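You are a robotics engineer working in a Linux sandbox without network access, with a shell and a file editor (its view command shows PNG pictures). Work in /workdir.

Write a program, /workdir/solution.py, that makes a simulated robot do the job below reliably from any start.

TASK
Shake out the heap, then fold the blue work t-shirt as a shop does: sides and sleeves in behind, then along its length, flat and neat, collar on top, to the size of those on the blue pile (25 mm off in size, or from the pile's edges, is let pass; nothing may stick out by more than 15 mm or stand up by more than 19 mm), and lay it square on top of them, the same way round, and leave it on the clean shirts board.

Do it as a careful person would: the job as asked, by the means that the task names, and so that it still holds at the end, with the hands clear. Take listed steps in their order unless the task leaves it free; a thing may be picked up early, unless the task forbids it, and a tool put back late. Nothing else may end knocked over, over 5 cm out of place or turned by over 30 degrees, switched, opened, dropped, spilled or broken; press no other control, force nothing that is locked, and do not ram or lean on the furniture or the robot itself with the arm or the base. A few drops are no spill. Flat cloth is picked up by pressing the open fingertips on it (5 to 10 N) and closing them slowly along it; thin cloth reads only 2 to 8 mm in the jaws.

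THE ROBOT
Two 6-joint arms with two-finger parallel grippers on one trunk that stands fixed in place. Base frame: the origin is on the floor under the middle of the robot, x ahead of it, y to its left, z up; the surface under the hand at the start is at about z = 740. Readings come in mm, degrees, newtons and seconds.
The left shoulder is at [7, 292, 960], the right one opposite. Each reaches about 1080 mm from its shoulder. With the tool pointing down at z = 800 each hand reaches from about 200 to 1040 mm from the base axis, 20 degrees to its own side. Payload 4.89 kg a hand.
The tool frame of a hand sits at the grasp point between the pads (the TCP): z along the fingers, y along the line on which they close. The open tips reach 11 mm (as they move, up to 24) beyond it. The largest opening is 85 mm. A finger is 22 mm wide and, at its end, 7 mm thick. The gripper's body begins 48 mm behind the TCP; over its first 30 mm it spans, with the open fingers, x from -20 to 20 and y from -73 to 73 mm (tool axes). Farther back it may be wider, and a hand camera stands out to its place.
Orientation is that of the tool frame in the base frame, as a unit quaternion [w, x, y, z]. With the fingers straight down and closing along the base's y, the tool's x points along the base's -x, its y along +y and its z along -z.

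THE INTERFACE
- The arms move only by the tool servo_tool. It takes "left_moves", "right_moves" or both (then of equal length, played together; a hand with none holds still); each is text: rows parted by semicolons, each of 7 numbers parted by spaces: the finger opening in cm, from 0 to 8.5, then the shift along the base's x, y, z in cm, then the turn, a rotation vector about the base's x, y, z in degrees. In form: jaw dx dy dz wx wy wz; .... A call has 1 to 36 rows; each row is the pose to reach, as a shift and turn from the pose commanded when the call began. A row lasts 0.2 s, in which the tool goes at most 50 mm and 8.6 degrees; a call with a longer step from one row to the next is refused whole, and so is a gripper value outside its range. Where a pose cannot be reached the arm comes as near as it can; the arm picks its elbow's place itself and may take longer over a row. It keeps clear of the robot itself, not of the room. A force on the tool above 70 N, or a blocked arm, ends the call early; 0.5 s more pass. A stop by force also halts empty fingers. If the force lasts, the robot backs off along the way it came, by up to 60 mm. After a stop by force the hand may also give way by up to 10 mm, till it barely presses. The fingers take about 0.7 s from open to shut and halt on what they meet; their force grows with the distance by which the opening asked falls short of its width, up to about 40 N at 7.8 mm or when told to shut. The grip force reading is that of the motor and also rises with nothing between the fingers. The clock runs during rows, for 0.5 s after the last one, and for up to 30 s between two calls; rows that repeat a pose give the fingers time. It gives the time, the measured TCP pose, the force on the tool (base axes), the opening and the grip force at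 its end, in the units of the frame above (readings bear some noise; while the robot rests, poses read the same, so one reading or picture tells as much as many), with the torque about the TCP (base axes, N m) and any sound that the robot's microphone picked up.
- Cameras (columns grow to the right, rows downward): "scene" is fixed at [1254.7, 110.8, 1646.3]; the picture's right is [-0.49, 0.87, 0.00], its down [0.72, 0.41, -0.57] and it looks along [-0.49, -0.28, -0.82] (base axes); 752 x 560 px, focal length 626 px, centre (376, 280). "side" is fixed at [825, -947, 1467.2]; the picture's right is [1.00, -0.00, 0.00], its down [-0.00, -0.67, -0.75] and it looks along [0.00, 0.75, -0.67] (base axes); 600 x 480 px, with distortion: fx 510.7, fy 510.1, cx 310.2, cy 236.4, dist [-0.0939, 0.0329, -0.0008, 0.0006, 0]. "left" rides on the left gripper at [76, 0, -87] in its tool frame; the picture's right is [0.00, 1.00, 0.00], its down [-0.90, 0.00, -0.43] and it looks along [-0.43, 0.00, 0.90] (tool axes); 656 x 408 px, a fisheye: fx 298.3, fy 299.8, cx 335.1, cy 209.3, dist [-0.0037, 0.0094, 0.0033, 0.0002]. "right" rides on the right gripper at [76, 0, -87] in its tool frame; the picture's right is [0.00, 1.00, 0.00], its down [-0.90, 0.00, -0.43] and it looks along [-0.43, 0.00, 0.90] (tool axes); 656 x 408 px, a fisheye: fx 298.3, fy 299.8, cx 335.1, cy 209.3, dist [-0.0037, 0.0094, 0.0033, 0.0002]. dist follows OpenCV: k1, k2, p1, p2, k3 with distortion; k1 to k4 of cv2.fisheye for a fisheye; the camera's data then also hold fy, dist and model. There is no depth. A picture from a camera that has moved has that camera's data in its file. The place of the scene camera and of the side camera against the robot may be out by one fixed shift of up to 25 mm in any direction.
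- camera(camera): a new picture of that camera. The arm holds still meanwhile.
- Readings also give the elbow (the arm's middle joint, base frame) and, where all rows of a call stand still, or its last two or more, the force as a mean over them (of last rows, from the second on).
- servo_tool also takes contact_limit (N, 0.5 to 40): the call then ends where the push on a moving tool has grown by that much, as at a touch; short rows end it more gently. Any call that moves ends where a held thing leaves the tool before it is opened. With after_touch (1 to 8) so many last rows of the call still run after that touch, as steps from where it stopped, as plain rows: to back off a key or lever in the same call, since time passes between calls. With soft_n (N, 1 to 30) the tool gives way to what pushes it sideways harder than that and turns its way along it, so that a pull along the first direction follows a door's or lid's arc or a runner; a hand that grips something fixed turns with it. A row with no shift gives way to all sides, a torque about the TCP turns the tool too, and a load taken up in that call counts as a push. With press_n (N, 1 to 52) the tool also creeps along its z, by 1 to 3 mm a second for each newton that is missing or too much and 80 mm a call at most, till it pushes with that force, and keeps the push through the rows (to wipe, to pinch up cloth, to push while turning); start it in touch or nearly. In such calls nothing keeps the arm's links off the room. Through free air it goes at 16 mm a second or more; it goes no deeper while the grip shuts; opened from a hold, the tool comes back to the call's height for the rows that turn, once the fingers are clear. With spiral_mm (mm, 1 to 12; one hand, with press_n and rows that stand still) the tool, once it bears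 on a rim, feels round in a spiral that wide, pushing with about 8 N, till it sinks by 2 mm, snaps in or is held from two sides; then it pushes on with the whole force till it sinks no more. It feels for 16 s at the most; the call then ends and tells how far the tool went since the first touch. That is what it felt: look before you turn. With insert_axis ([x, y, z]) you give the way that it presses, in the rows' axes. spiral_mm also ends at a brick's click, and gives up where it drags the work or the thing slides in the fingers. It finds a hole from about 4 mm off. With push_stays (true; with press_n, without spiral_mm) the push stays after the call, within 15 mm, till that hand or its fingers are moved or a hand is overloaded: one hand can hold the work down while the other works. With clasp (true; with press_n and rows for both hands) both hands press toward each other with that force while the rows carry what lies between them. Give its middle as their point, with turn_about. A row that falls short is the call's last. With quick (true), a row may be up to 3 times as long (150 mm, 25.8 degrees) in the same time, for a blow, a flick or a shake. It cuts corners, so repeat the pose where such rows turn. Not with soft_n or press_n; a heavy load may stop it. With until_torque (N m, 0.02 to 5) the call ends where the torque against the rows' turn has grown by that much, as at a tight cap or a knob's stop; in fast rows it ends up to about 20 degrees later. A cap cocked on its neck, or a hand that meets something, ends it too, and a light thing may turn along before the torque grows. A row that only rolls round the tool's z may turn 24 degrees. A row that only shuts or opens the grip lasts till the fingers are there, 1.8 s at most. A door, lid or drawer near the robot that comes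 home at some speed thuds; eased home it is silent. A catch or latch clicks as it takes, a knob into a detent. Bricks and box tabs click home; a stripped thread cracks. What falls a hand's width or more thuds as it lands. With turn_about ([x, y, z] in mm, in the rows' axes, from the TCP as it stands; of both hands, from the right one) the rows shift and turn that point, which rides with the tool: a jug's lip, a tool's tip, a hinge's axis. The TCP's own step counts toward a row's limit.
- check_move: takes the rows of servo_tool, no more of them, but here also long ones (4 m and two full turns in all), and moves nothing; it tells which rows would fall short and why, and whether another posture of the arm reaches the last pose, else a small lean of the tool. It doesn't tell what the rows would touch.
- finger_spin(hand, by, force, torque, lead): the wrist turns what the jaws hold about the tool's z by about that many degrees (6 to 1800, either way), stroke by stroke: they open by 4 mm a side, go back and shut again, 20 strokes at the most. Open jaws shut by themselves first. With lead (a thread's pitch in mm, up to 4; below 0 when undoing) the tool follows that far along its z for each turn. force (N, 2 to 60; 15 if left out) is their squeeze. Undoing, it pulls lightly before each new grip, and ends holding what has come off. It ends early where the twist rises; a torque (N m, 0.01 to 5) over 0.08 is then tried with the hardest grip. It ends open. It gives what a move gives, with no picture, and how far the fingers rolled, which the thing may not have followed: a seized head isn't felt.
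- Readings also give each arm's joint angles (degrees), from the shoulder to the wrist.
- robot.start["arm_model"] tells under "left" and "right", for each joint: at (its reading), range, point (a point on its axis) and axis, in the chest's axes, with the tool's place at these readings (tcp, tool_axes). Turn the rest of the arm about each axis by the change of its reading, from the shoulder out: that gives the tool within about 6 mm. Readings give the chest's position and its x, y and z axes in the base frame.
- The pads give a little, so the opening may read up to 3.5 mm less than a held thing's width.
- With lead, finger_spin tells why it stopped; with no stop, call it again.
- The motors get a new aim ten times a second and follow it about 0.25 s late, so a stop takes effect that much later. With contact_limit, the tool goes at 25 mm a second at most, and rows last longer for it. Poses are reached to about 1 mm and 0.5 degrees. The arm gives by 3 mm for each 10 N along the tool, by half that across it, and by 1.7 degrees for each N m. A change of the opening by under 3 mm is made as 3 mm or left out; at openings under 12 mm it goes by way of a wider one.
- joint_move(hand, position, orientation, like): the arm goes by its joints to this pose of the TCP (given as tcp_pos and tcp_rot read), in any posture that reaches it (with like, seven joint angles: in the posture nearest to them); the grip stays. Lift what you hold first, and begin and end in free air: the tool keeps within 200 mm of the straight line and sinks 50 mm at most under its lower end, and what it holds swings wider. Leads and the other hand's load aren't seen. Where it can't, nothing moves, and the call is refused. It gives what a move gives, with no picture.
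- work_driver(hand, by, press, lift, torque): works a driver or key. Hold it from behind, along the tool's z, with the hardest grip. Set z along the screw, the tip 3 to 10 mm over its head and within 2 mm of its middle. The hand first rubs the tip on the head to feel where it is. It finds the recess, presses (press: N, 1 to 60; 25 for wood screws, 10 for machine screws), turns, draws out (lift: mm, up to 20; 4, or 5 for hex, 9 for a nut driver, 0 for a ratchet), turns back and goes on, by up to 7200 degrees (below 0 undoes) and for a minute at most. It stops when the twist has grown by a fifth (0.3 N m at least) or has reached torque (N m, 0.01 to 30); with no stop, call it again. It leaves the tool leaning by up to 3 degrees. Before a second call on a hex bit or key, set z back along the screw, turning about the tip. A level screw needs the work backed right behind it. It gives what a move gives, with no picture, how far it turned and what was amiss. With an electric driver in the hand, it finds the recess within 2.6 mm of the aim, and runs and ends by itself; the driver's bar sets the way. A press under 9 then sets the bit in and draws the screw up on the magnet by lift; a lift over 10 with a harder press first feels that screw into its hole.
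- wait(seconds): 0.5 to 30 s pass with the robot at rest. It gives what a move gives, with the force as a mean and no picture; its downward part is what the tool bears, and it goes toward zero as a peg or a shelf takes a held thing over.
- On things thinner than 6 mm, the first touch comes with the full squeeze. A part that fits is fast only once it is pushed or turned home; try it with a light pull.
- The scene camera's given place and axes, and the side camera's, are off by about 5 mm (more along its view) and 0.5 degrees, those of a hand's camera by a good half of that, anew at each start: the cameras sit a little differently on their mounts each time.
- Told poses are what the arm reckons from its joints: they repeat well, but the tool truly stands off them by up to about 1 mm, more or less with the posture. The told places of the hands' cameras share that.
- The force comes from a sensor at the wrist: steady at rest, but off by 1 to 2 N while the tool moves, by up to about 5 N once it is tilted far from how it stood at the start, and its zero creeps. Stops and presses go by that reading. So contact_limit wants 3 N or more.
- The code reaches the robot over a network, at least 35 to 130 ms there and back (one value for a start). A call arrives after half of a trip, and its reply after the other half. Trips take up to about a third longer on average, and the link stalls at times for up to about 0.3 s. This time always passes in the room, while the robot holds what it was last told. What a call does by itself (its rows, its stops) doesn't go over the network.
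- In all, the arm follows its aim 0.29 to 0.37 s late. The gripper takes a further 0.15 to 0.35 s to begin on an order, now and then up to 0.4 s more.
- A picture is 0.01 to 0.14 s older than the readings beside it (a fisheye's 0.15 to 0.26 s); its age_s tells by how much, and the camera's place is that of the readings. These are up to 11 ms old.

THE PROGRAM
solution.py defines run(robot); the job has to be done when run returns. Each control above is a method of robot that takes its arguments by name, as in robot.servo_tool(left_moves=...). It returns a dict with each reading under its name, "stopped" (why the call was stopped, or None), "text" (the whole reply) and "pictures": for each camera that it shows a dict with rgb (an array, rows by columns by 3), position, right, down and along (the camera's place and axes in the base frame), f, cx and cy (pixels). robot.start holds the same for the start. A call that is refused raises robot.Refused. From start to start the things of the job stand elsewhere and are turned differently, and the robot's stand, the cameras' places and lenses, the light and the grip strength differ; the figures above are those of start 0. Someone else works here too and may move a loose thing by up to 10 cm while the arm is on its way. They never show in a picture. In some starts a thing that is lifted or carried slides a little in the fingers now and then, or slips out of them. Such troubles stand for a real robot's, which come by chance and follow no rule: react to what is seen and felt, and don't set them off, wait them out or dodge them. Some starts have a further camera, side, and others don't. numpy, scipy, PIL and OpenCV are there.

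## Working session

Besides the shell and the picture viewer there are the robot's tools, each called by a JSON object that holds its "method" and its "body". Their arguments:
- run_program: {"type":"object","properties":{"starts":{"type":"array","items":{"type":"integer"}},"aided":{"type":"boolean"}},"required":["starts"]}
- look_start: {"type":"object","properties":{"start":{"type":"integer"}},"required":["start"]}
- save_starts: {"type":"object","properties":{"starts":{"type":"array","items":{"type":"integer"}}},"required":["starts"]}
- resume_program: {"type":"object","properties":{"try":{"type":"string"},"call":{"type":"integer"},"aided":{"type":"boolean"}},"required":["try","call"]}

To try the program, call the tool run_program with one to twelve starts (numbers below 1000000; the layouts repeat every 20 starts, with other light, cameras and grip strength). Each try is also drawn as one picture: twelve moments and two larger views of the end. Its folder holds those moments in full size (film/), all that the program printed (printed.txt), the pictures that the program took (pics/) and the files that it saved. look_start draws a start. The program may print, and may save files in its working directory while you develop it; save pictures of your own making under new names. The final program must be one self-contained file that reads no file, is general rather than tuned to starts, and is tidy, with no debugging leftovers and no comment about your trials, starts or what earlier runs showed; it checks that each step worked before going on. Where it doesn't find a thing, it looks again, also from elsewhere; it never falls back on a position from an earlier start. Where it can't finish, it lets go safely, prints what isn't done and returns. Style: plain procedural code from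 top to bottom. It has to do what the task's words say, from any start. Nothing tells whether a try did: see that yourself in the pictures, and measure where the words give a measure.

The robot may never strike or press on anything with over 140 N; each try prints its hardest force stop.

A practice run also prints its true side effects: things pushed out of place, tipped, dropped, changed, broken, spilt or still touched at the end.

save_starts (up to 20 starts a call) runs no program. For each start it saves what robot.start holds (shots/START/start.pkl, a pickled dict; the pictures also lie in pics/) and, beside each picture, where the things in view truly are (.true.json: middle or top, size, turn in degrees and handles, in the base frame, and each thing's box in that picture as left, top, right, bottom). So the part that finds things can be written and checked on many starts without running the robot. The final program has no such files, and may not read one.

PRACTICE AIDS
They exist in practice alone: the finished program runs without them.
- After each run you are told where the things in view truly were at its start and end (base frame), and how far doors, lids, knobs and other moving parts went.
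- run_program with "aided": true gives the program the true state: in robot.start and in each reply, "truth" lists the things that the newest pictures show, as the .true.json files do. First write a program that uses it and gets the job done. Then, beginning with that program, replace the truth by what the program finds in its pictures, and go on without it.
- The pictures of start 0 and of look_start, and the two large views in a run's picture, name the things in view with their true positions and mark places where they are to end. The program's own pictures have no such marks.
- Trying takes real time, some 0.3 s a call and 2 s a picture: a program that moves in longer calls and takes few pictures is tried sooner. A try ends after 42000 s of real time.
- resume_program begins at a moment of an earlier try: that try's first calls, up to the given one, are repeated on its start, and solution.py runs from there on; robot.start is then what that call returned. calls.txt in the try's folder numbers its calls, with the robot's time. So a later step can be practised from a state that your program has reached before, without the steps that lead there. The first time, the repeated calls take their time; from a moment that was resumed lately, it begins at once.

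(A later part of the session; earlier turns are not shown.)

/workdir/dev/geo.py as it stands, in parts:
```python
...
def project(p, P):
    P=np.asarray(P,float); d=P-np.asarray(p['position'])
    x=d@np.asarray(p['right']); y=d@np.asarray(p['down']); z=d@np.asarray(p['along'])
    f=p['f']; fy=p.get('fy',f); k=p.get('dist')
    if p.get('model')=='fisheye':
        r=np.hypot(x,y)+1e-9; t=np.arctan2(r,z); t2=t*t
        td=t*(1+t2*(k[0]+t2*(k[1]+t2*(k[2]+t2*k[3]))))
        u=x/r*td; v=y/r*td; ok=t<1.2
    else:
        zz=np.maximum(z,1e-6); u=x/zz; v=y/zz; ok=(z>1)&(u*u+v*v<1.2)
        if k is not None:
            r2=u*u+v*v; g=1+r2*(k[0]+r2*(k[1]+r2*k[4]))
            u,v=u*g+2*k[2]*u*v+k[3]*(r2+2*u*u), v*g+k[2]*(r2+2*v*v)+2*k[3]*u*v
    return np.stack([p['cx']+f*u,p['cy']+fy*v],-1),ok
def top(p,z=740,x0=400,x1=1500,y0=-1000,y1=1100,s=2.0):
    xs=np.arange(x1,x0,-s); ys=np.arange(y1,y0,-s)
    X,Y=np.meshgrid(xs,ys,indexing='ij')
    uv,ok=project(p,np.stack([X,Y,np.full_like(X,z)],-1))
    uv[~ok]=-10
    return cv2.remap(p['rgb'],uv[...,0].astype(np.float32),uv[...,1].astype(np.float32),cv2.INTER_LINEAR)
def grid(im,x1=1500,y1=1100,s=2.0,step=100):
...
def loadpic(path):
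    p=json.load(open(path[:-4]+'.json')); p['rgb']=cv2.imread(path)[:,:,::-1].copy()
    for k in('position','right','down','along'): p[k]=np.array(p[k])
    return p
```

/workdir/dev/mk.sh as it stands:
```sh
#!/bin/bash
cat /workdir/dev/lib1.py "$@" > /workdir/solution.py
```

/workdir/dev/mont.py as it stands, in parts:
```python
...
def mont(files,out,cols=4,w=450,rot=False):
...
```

```bash
cd /workdir; for k in 0 1 2 3 4 6 7 8 9 10 11; do echo "== $k"; grep -E 'stopped|short|^tip|^drop' runs/006_start$k/log.txt | grep -v snap | sed -E 's/\[ *[0-9]+s //; s/the commanded pose is now the measured one//' | cut -c1-210 | head -9; done
```

```text
== 0
tip 2 [ 578.  149. 1089.]
tip 0 [ 551. -110. 1062.]
drop 461.0 D 689.5897354426525
drop 322.0
 47 t=78.5] lay l:[958,688,766] F[-1,-22,23] w3.6 g39.7 r:[928,46,765] F[-5,12,0] w2.5 g8.8 the right forearm leant on something, up to 66 N hardest press of base, trunk or arm so far: 32 N stops so far: 1, the
 48 t=79.5] lay again l:[961,685,763] F[0,-6,-6] w3.2 g40.3 r:[927,52,767] F[-3,13,3] w2.5 g9.5 the right forearm leant on something, up to 20 N hardest press of base, trunk or arm so far: 32 N stops so far: 2,
== 1
tip 2 [ 658.  174. 1092.]
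tip 0 [ 585. -159. 1067.]
drop 328.0 D 681.7653429533736
 28 t=49.9] lay l:[925,581,770] F[-4,1,-4] w3.2 g34.7 r:[928,-98,793] F[0,1,0] w3.7 g34.9 the right forearm leant on something, up to 70 N hardest press of base, trunk or arm so far: 64 N stops so far: 1 stoppe
 29 t=51.0] lay again l:[941,582,764] F[-2,3,-6] w3.2 g34.8 r:[946,-97,777] F[1,1,0] w3.7 g35.0 the right forearm leant on something, up to 70 N hardest press of base, trunk or arm so far: 64 N stops so far: 2,
 30 t=51.6] lay again again l:[942,580,763] F[-20,-6,31] w3.2 g34.3 r:[946,-97,778] F[-1,1,1] w3.7 g34.2 the right forearm leant on something, up to 8 N hardest press of base, trunk or arm so far: 64 N stops so
== 2
tip 2 [ 537.  140. 1109.]
tip 3 [ 650. -138. 1174.]
drop 514.0 D 576.4441038035039
== 3
tip 2 [ 578.  147. 1089.]
tip 0 [ 561.  -93. 1061.]
drop 465.0 D 691.6581960739722
drop 311.0
 47 t=81.3] lay l:[943,689,768] F[-2,-14,2] w3.6 g20.5 r:[915,45,768] F[-2,9,-1] w2.4 g8.9 the right forearm leant on something, up to 28 N stops so far: 1, the hardest at 70 N stopped in row 23 (left hand): th
 48 t=82.3] lay again l:[962,688,764] F[-15,-20,41] w3.6 g20.8 r:[924,51,765] F[0,8,2] w2.4 g8.9 the right forearm leant on something, up to 46 N stops so far: 2, the hardest at 70 N stopped in row 3 (right han
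== 4
tip 2 [ 561.  146. 1067.]
tip 0 [ 548. -112. 1057.]
drop 445.0 D 692.7558150234659
drop 233.0
 47 t=75.4] lay l:[858,688,775] F[-16,-27,32] w5.1 g31.3 r:[836,50,780] F[0,14,-1] w2.9 g31.2 stops so far: 1, the hardest at 70 N stopped in row 22 (left hand): the force on the tool passed its limit at 70 N (
 48 t=76.3] lay again l:[862,681,774] F[1,-14,4] w4.5 g30.7 r:[839,55,781] F[-1,10,0] w2.9 g30.7 the right forearm leant on something, up to 14 N stops so far: 2, the hardest at 70 N stopped in row 2 (left hand
== 6
tip 3 [ 543.  185. 1095.]
tip 1 [ 560. -202. 1070.]
drop 477.0 D 682.5160139530414
drop 311.0
 47 t=68.4] lay l:[944,685,768] F[0,-18,3] w3.3 g44.0 r:[915,48,769] F[0,15,2] w2.9 g44.2 the right forearm leant on something, up to 75 N stops so far: 1, the hardest at 70 N stopped in row 23 (left hand): the
 48 t=69.4] lay again l:[963,683,765] F[1,-14,6] w3.3 g44.0 r:[923,56,766] F[1,12,2] w2.9 g43.4 the right forearm leant on something, up to 40 N stops so far: 2, the hardest at 70 N stopped in row 3 (right hand
== 7
tip 3 [738. 142. 741.]
  8 t=16.6] reach l:[581,149,1678] F[1,-1,5] w0.0 g0.0 r:[652,68,875] F[-3,-2,0] w85.1 g0.1 the right forearm leant on something, up to 76 N hardest press of base, trunk or arm so far: 39 N stops so far: 1 stop
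  9 t=18.7] reach again l:[584,149,1674] F[2,-2,5] w0.0 g0.1 r:[650,76,865] F[-3,-2,0] w85.1 g0.0 the right forearm leant on something, up to 212 N hardest press of base, trunk or arm so far: 195 N stops so far
 10 t=20.6] reach again again l:[585,149,1674] F[1,-1,5] w0.0 g0.0 r:[646,83,859] F[-3,-2,0] w85.1 g0.1 the right forearm leant on something, up to 63 N hardest press of base, trunk or arm so far: 195 N stops s
tip 3 [738. 142. 741.]
 20 t=36.9] reach l:[651,227,808] F[2,-1,5] w85.1 g0.1 r:[580,-151,1850] F[-3,-2,-1] w0.0 g22.4 hardest press of base, trunk or arm so far: 195 N stops so far: 4, the hardest at 70 N stopped in row 3 (left hand
 21 t=38.0] reach again l:[655,221,802] F[2,-1,5] w85.1 g0.0 r:[580,-150,1850] F[-2,-2,-2] w0.0 g22.7 hardest press of base, trunk or arm so far: 195 N stops so far: 5, the hardest at 70 N stopped in row 3 (lef
 22 t=39.1] reach again again l:[662,211,790] F[-2,-2,7] w85.1 g0.0 r:[580,-150,1850] F[-2,-3,-1] w0.0 g22.8 hardest press of base, trunk or arm so far: 195 N stops so far: 6, the hardest at 71 N stopped in row
drop 709.0 D 1096.9740193070427
== 8
tip 3 [738. 142. 741.]
  8 t=14.5] reach l:[582,150,1677] F[2,1,-2] w0.0 g29.0 r:[652,68,877] F[-1,1,2] w85.2 g0.1 the right forearm leant on something, up to 80 N hardest press of base, trunk or arm so far: 42 N stops so far: 1 stop
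  9 t=16.3] reach again l:[582,150,1677] F[1,0,-2] w0.0 g28.5 r:[650,74,870] F[-1,1,2] w85.2 g0.1 the right forearm leant on something, up to 60 N hardest press of base, trunk or arm so far: 42 N stops so far: 
 10 t=17.6] reach again again l:[583,151,1675] F[2,2,-2] w0.0 g28.4 r:[658,82,857] F[-2,-3,2] w85.2 g0.1 the right forearm leant on something, up to 396 N hardest press of base, trunk or arm so far: 388 N stops
tip 3 [738. 142. 741.]
 20 t=32.8] reach l:[652,227,808] F[2,0,0] w85.2 g0.3 r:[580,-149,1850] F[2,3,5] w0.0 g29.0 hardest press of base, trunk or arm so far: 388 N stops so far: 4, the hardest at 70 N stopped in row 3 (left hand): t
 21 t=33.7] reach again l:[654,223,802] F[2,0,0] w85.2 g0.2 r:[579,-149,1850] F[2,1,5] w0.0 g28.7 hardest press of base, trunk or arm so far: 388 N stops so far: 5, the hardest at 70 N stopped in row 3 (left ha
 22 t=34.9] reach again again l:[662,208,788] F[2,0,0] w85.2 g0.0 r:[581,-150,1849] F[2,2,4] w0.0 g28.7 hardest press of base, trunk or arm so far: 388 N stops so far: 6, the hardest at 99 N stopped in row 3 (l
drop 709.0 D 1093.408020357508
== 9
tip 2 [ 616.  207. 1094.]
tip 0 [ 596.  -62. 1063.]
drop 460.0 D 692.7485980480908
drop 283.0
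 47 t=79.1] lay l:[915,689,771] F[-2,-13,2] w2.8 g26.7 r:[888,46,772] F[0,11,-3] w2.8 g6.4 the right forearm leant on something, up to 33 N stops so far: 1, the hardest at 70 N stopped in row 23 (left hand): th
 48 t=80.1] lay again l:[929,685,767] F[-4,-11,3] w2.8 g27.0 r:[898,50,764] F[1,10,-1] w2.8 g6.3 the right forearm leant on something, up to 37 N stops so far: 2, the hardest at 70 N stopped in row 3 (left hand
== 10
tip 2 [ 557.   96. 1088.]
tip 0 [ 565.  -87. 1079.]
drop 425.0 D 671.6051751171534
drop 33.0
 48 t=81.2] lay l:[692,710,759] F[-24,-22,24] w4.3 g38.3 r:[705,47,761] F[1,22,33] w2.6 g17.3 stops so far: 1, the hardest at 84 N stopped in row 21 (left hand): the force on the tool passed its limit at 84 N (
 49 t=82.4] lay again l:[690,707,760] F[-7,-8,11] w3.6 g38.7 r:[684,55,763] F[0,20,2] w2.3 g16.1 stops so far: 2, the hardest at 84 N stopped in row 4 (left hand): the force on the tool passed its limit at 74 N
 50 t=83.4] lay again again l:[692,704,760] F[-12,-10,11] w3.6 g39.1 r:[697,62,763] F[0,16,1] w2.3 g16.5 stops so far: 3, the hardest at 84 N stopped in row 2 (left hand): the force on the tool passed its limit
== 11
tip 3 [ 672.  180. 1122.]
tip 2 [ 649. -158. 1064.]
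drop 444.0 D 684.7957523118887
tip 1 [ 603. -152. 1063.]
drop 495.0 D 682.6314648176692
drop 422.0
```

```bash
cd /workdir
cat > dev/tops.py <<'EOF'
import sys,glob; sys.path.insert(0,'/workdir/dev')
from geo import *; from mont import mont
def tv(f,s=2.0,x0=500,x1=1200,y0=-200,y1=800,z=742):
    im=grid(top(loadpic(f),z,x0,x1,y0,y1,s),x1,y1,s)[:,:,::-1].copy()
    cv2.putText(im,f.replace('runs/','').replace('pics/','')[:-4],(40,40),0,.5,(0,0,255),1); return im
def downpics(run,cam):
    out=[]
    for f in sorted(glob.glob(f'{run}/pics/*_{cam}.png'))[1:]:
        p=json.load(open(f[:-4]+'.json'))
        if p['along'][2]<-.5 and p['position'][2]>1100 and p['position'][2]<1400: out.append(f)
    return out
EOF
python3 - <<'EOF'
import sys; sys.path.insert(0,'dev')
from tops import *
ims=[tv(downpics(f'runs/006_start{k}','right')[0],1.7) for k in (0,1,2,3,4,5,6,9,10,11)]+[tv(downpics(f'runs/006_start11','right')[1],1.7)]
mont(ims,'v/m.png',3,588)
EOF
```

```text
(no output)
```

View /workdir/v/m.png

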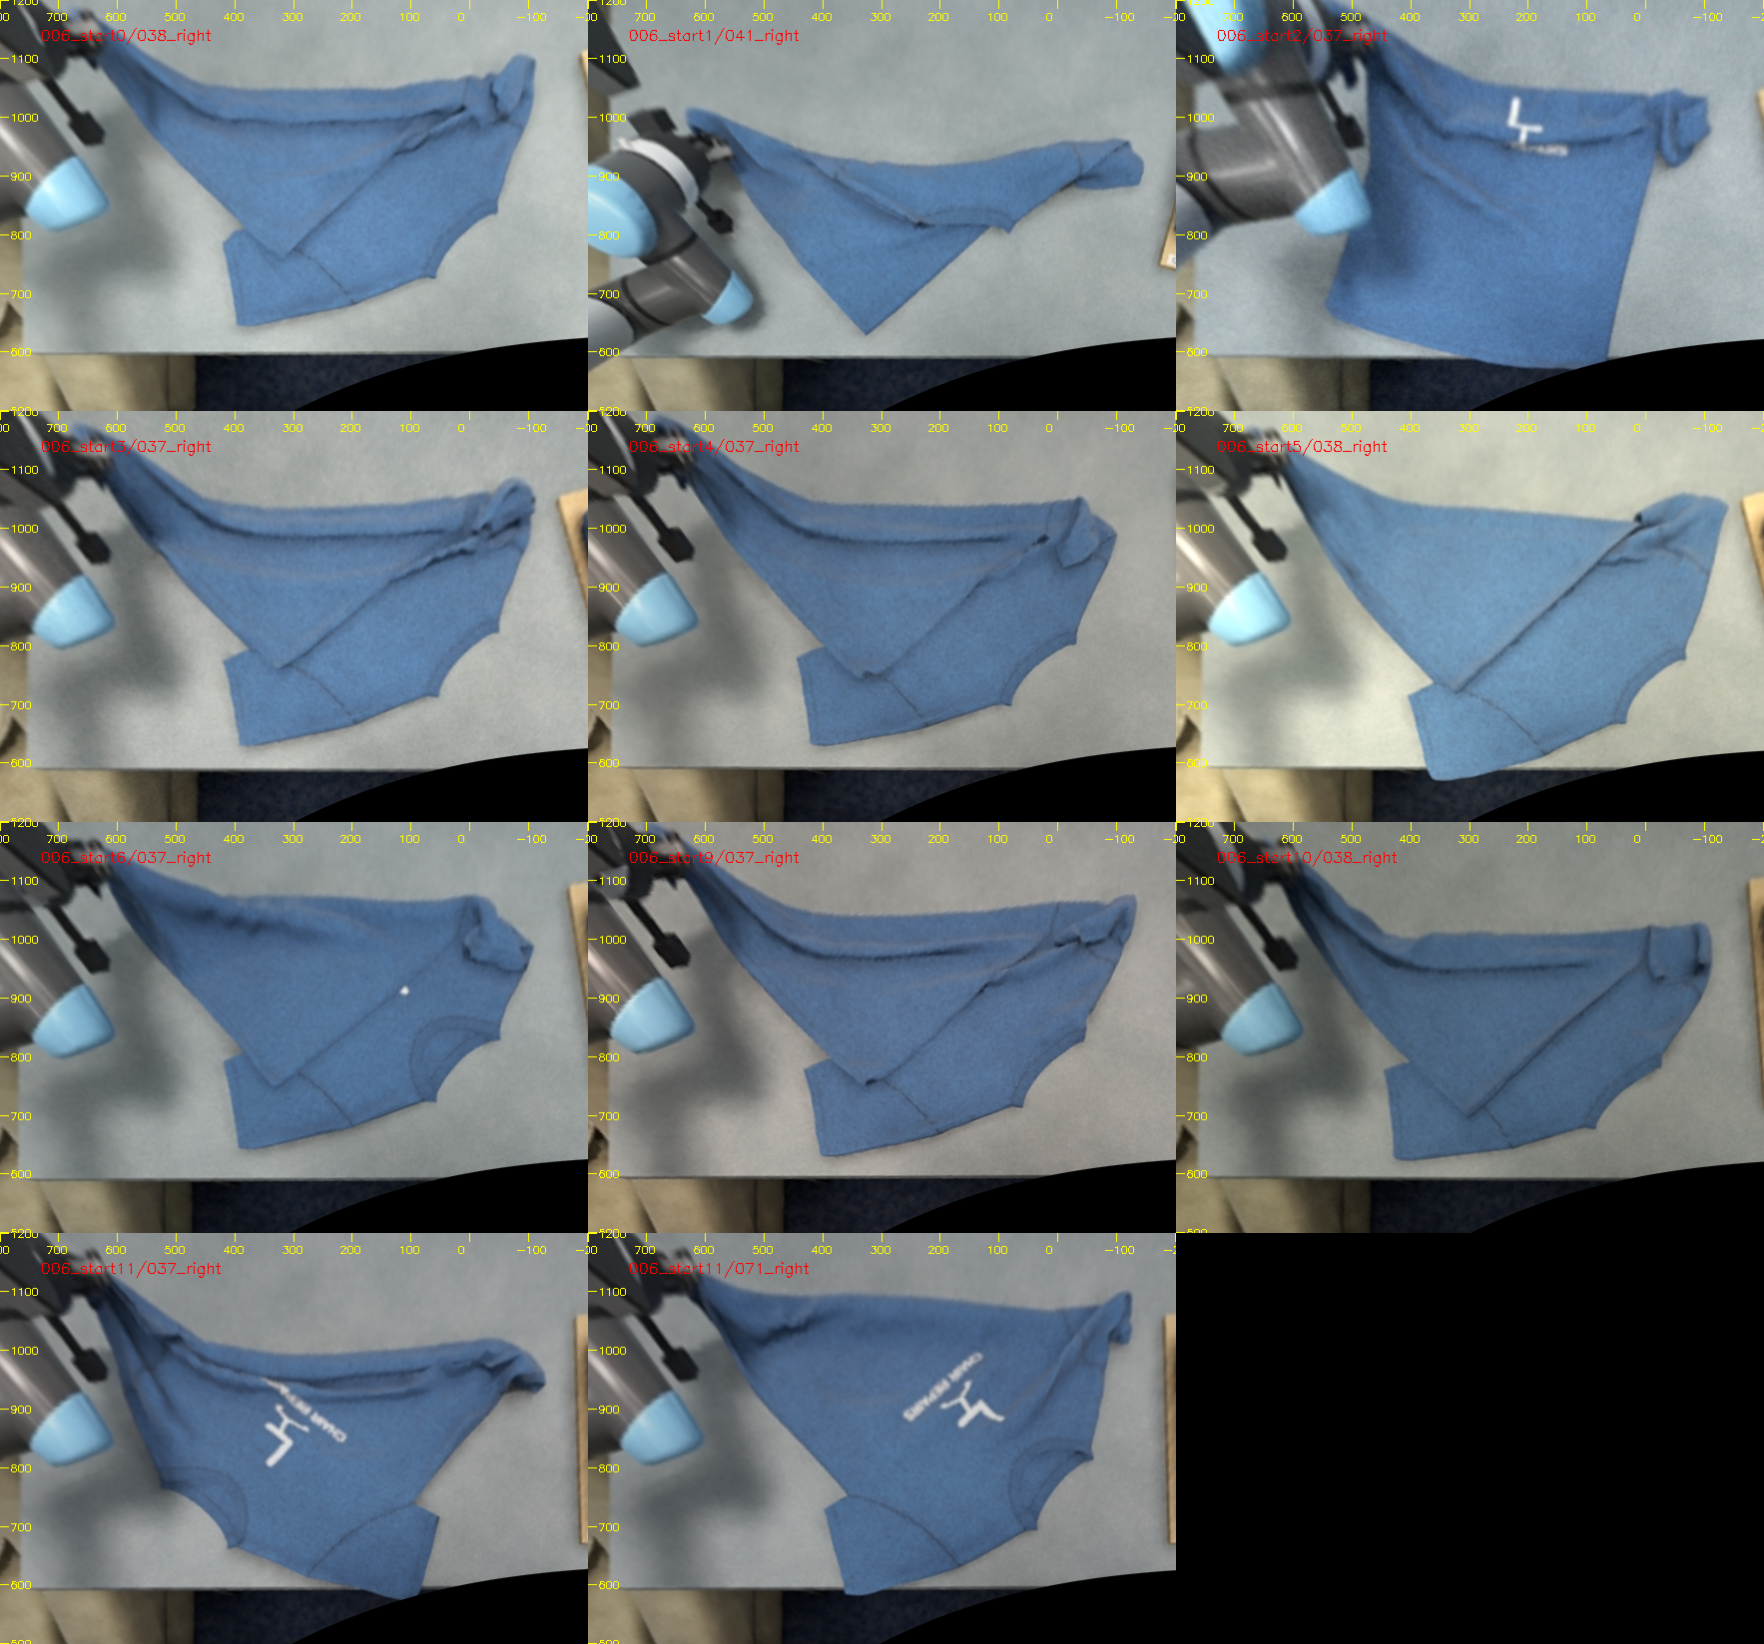

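```bash
cd /workdir; python3 - <<'EOF'
import sys; sys.path.insert(0,'dev')
from tops import *
ims=[tv(downpics(f'runs/006_start{k}','right')[-1],2.2) for k in (0,3,4,5,6,9,11)]+[tv(downpics(f'runs/006_start11','left')[-1],2.2)]
mont(ims,'v/m.png',4,454)
import re
fs=[]
for k in (0,4,6,11):
    a=sorted(glob.glob(f'runs/006_start{k}/pics/*_right.png'))[1:]; b=sorted(glob.glob(f'runs/006_start{k}/pics/*_left.png'))[1:]
    fs+=[a[0],a[1],b[0],b[1],b[2]]
mont(fs,'v/m2.png',5,360,2)
EOF
```

```text
(no output)
```

View /workdir/v/m.png

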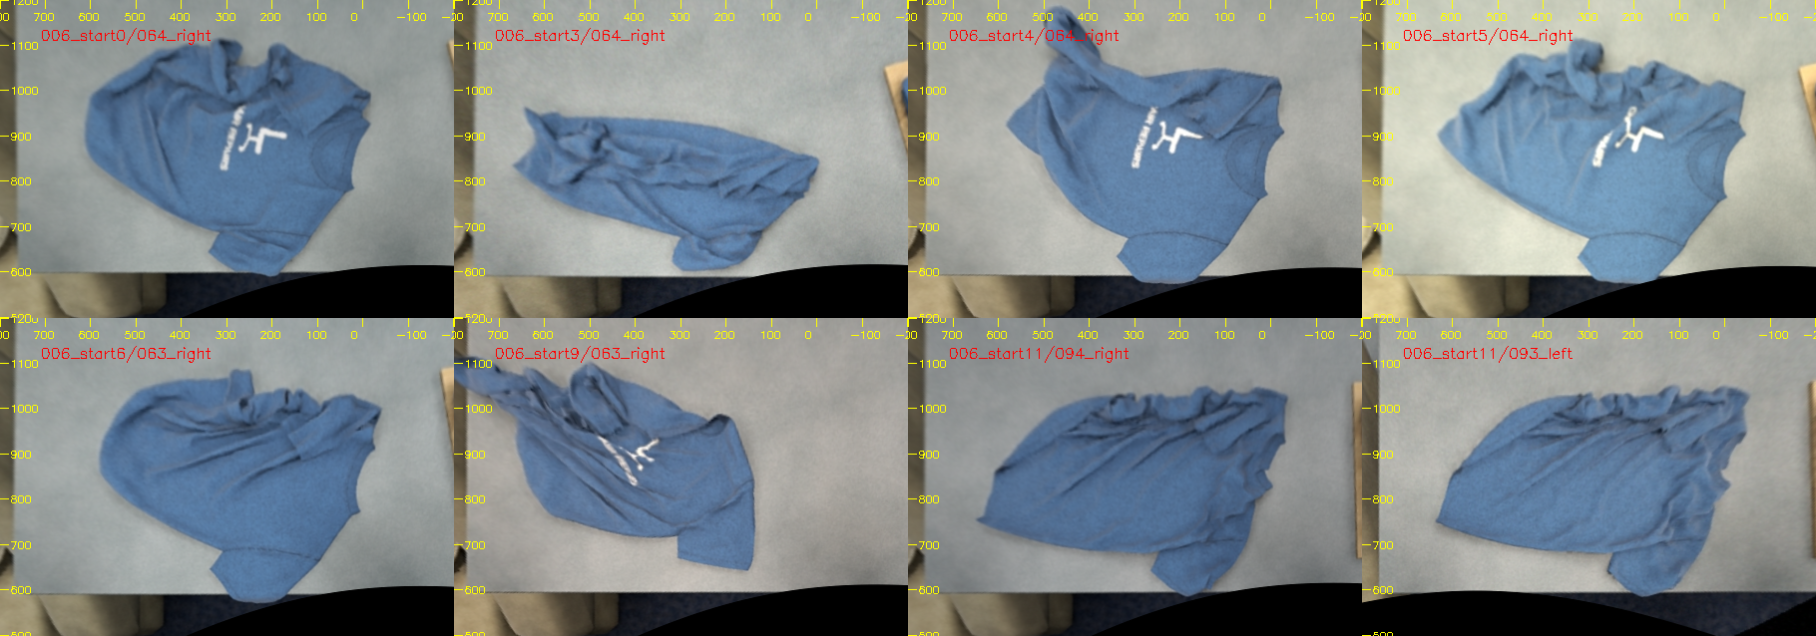

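View /workdir/v/m2.png

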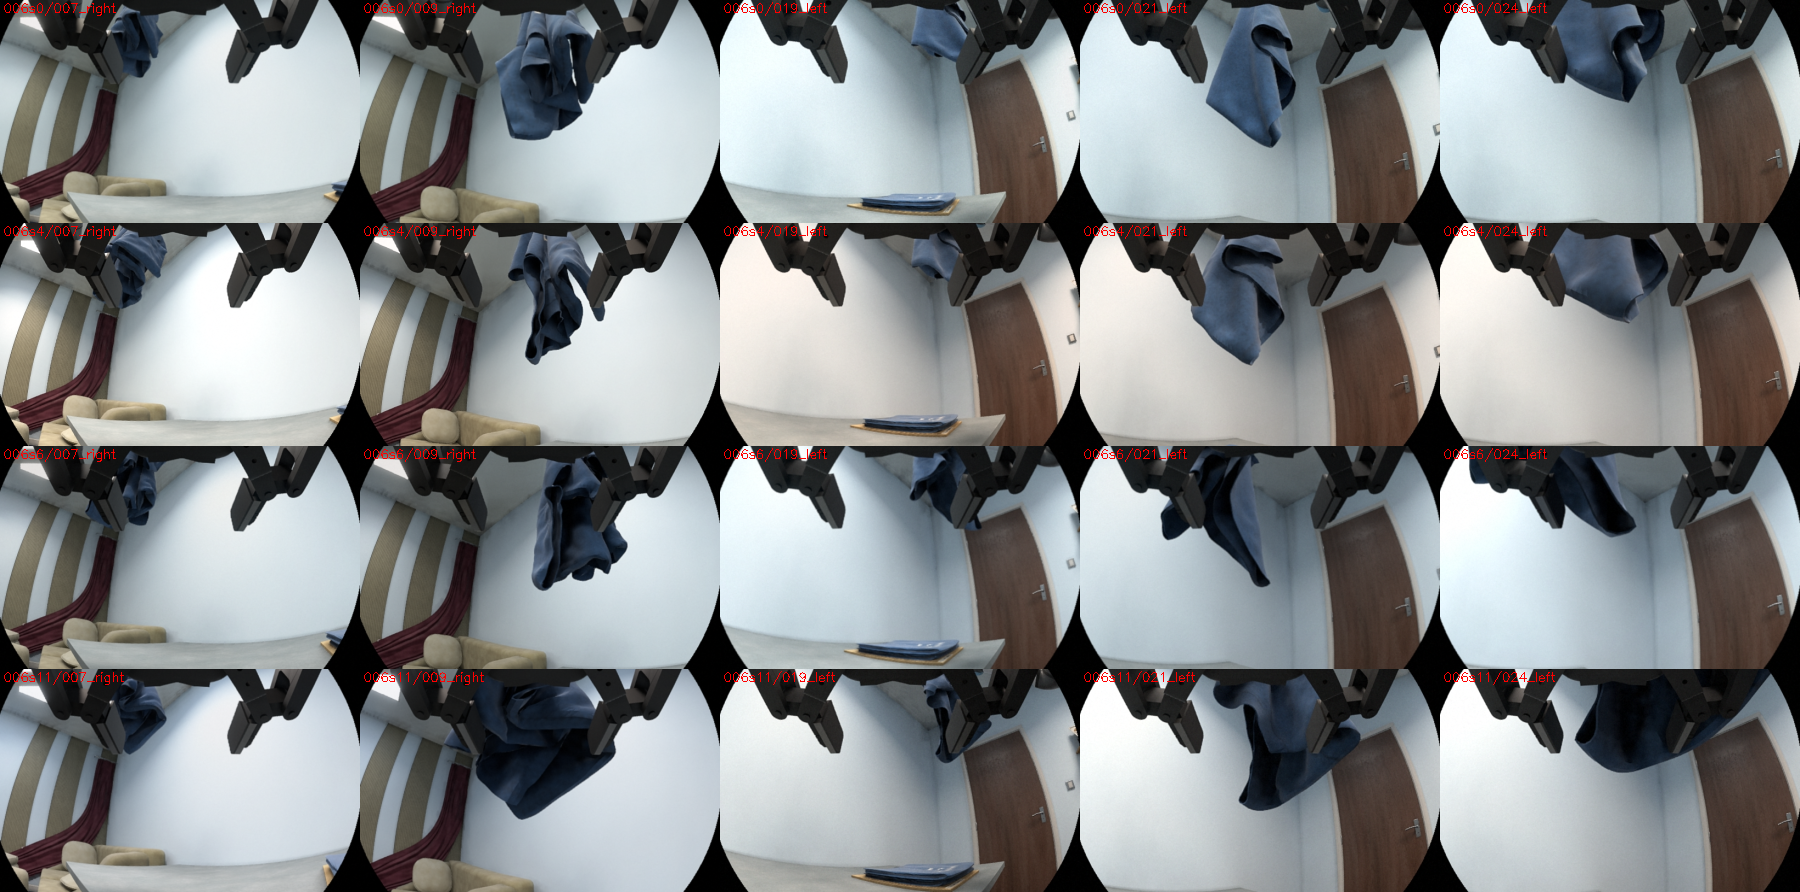

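```bash
cd /workdir; ls dev runs | head -80
```

```text
dev:
e1.py
e2.py
e3.py
e4.py
geo.py
kin.py
lib0.py
lib1.py
mk.sh
mock.py
mont.py
tops.py

runs:
002_start0
003_start1
003_start2
003_start3
003_start4
004_start2
004_start5
005_start8
006_start0
006_start1
006_start10
006_start11
006_start2
006_start3
006_start4
006_start5
006_start6
006_start7
006_start8
006_start9
```

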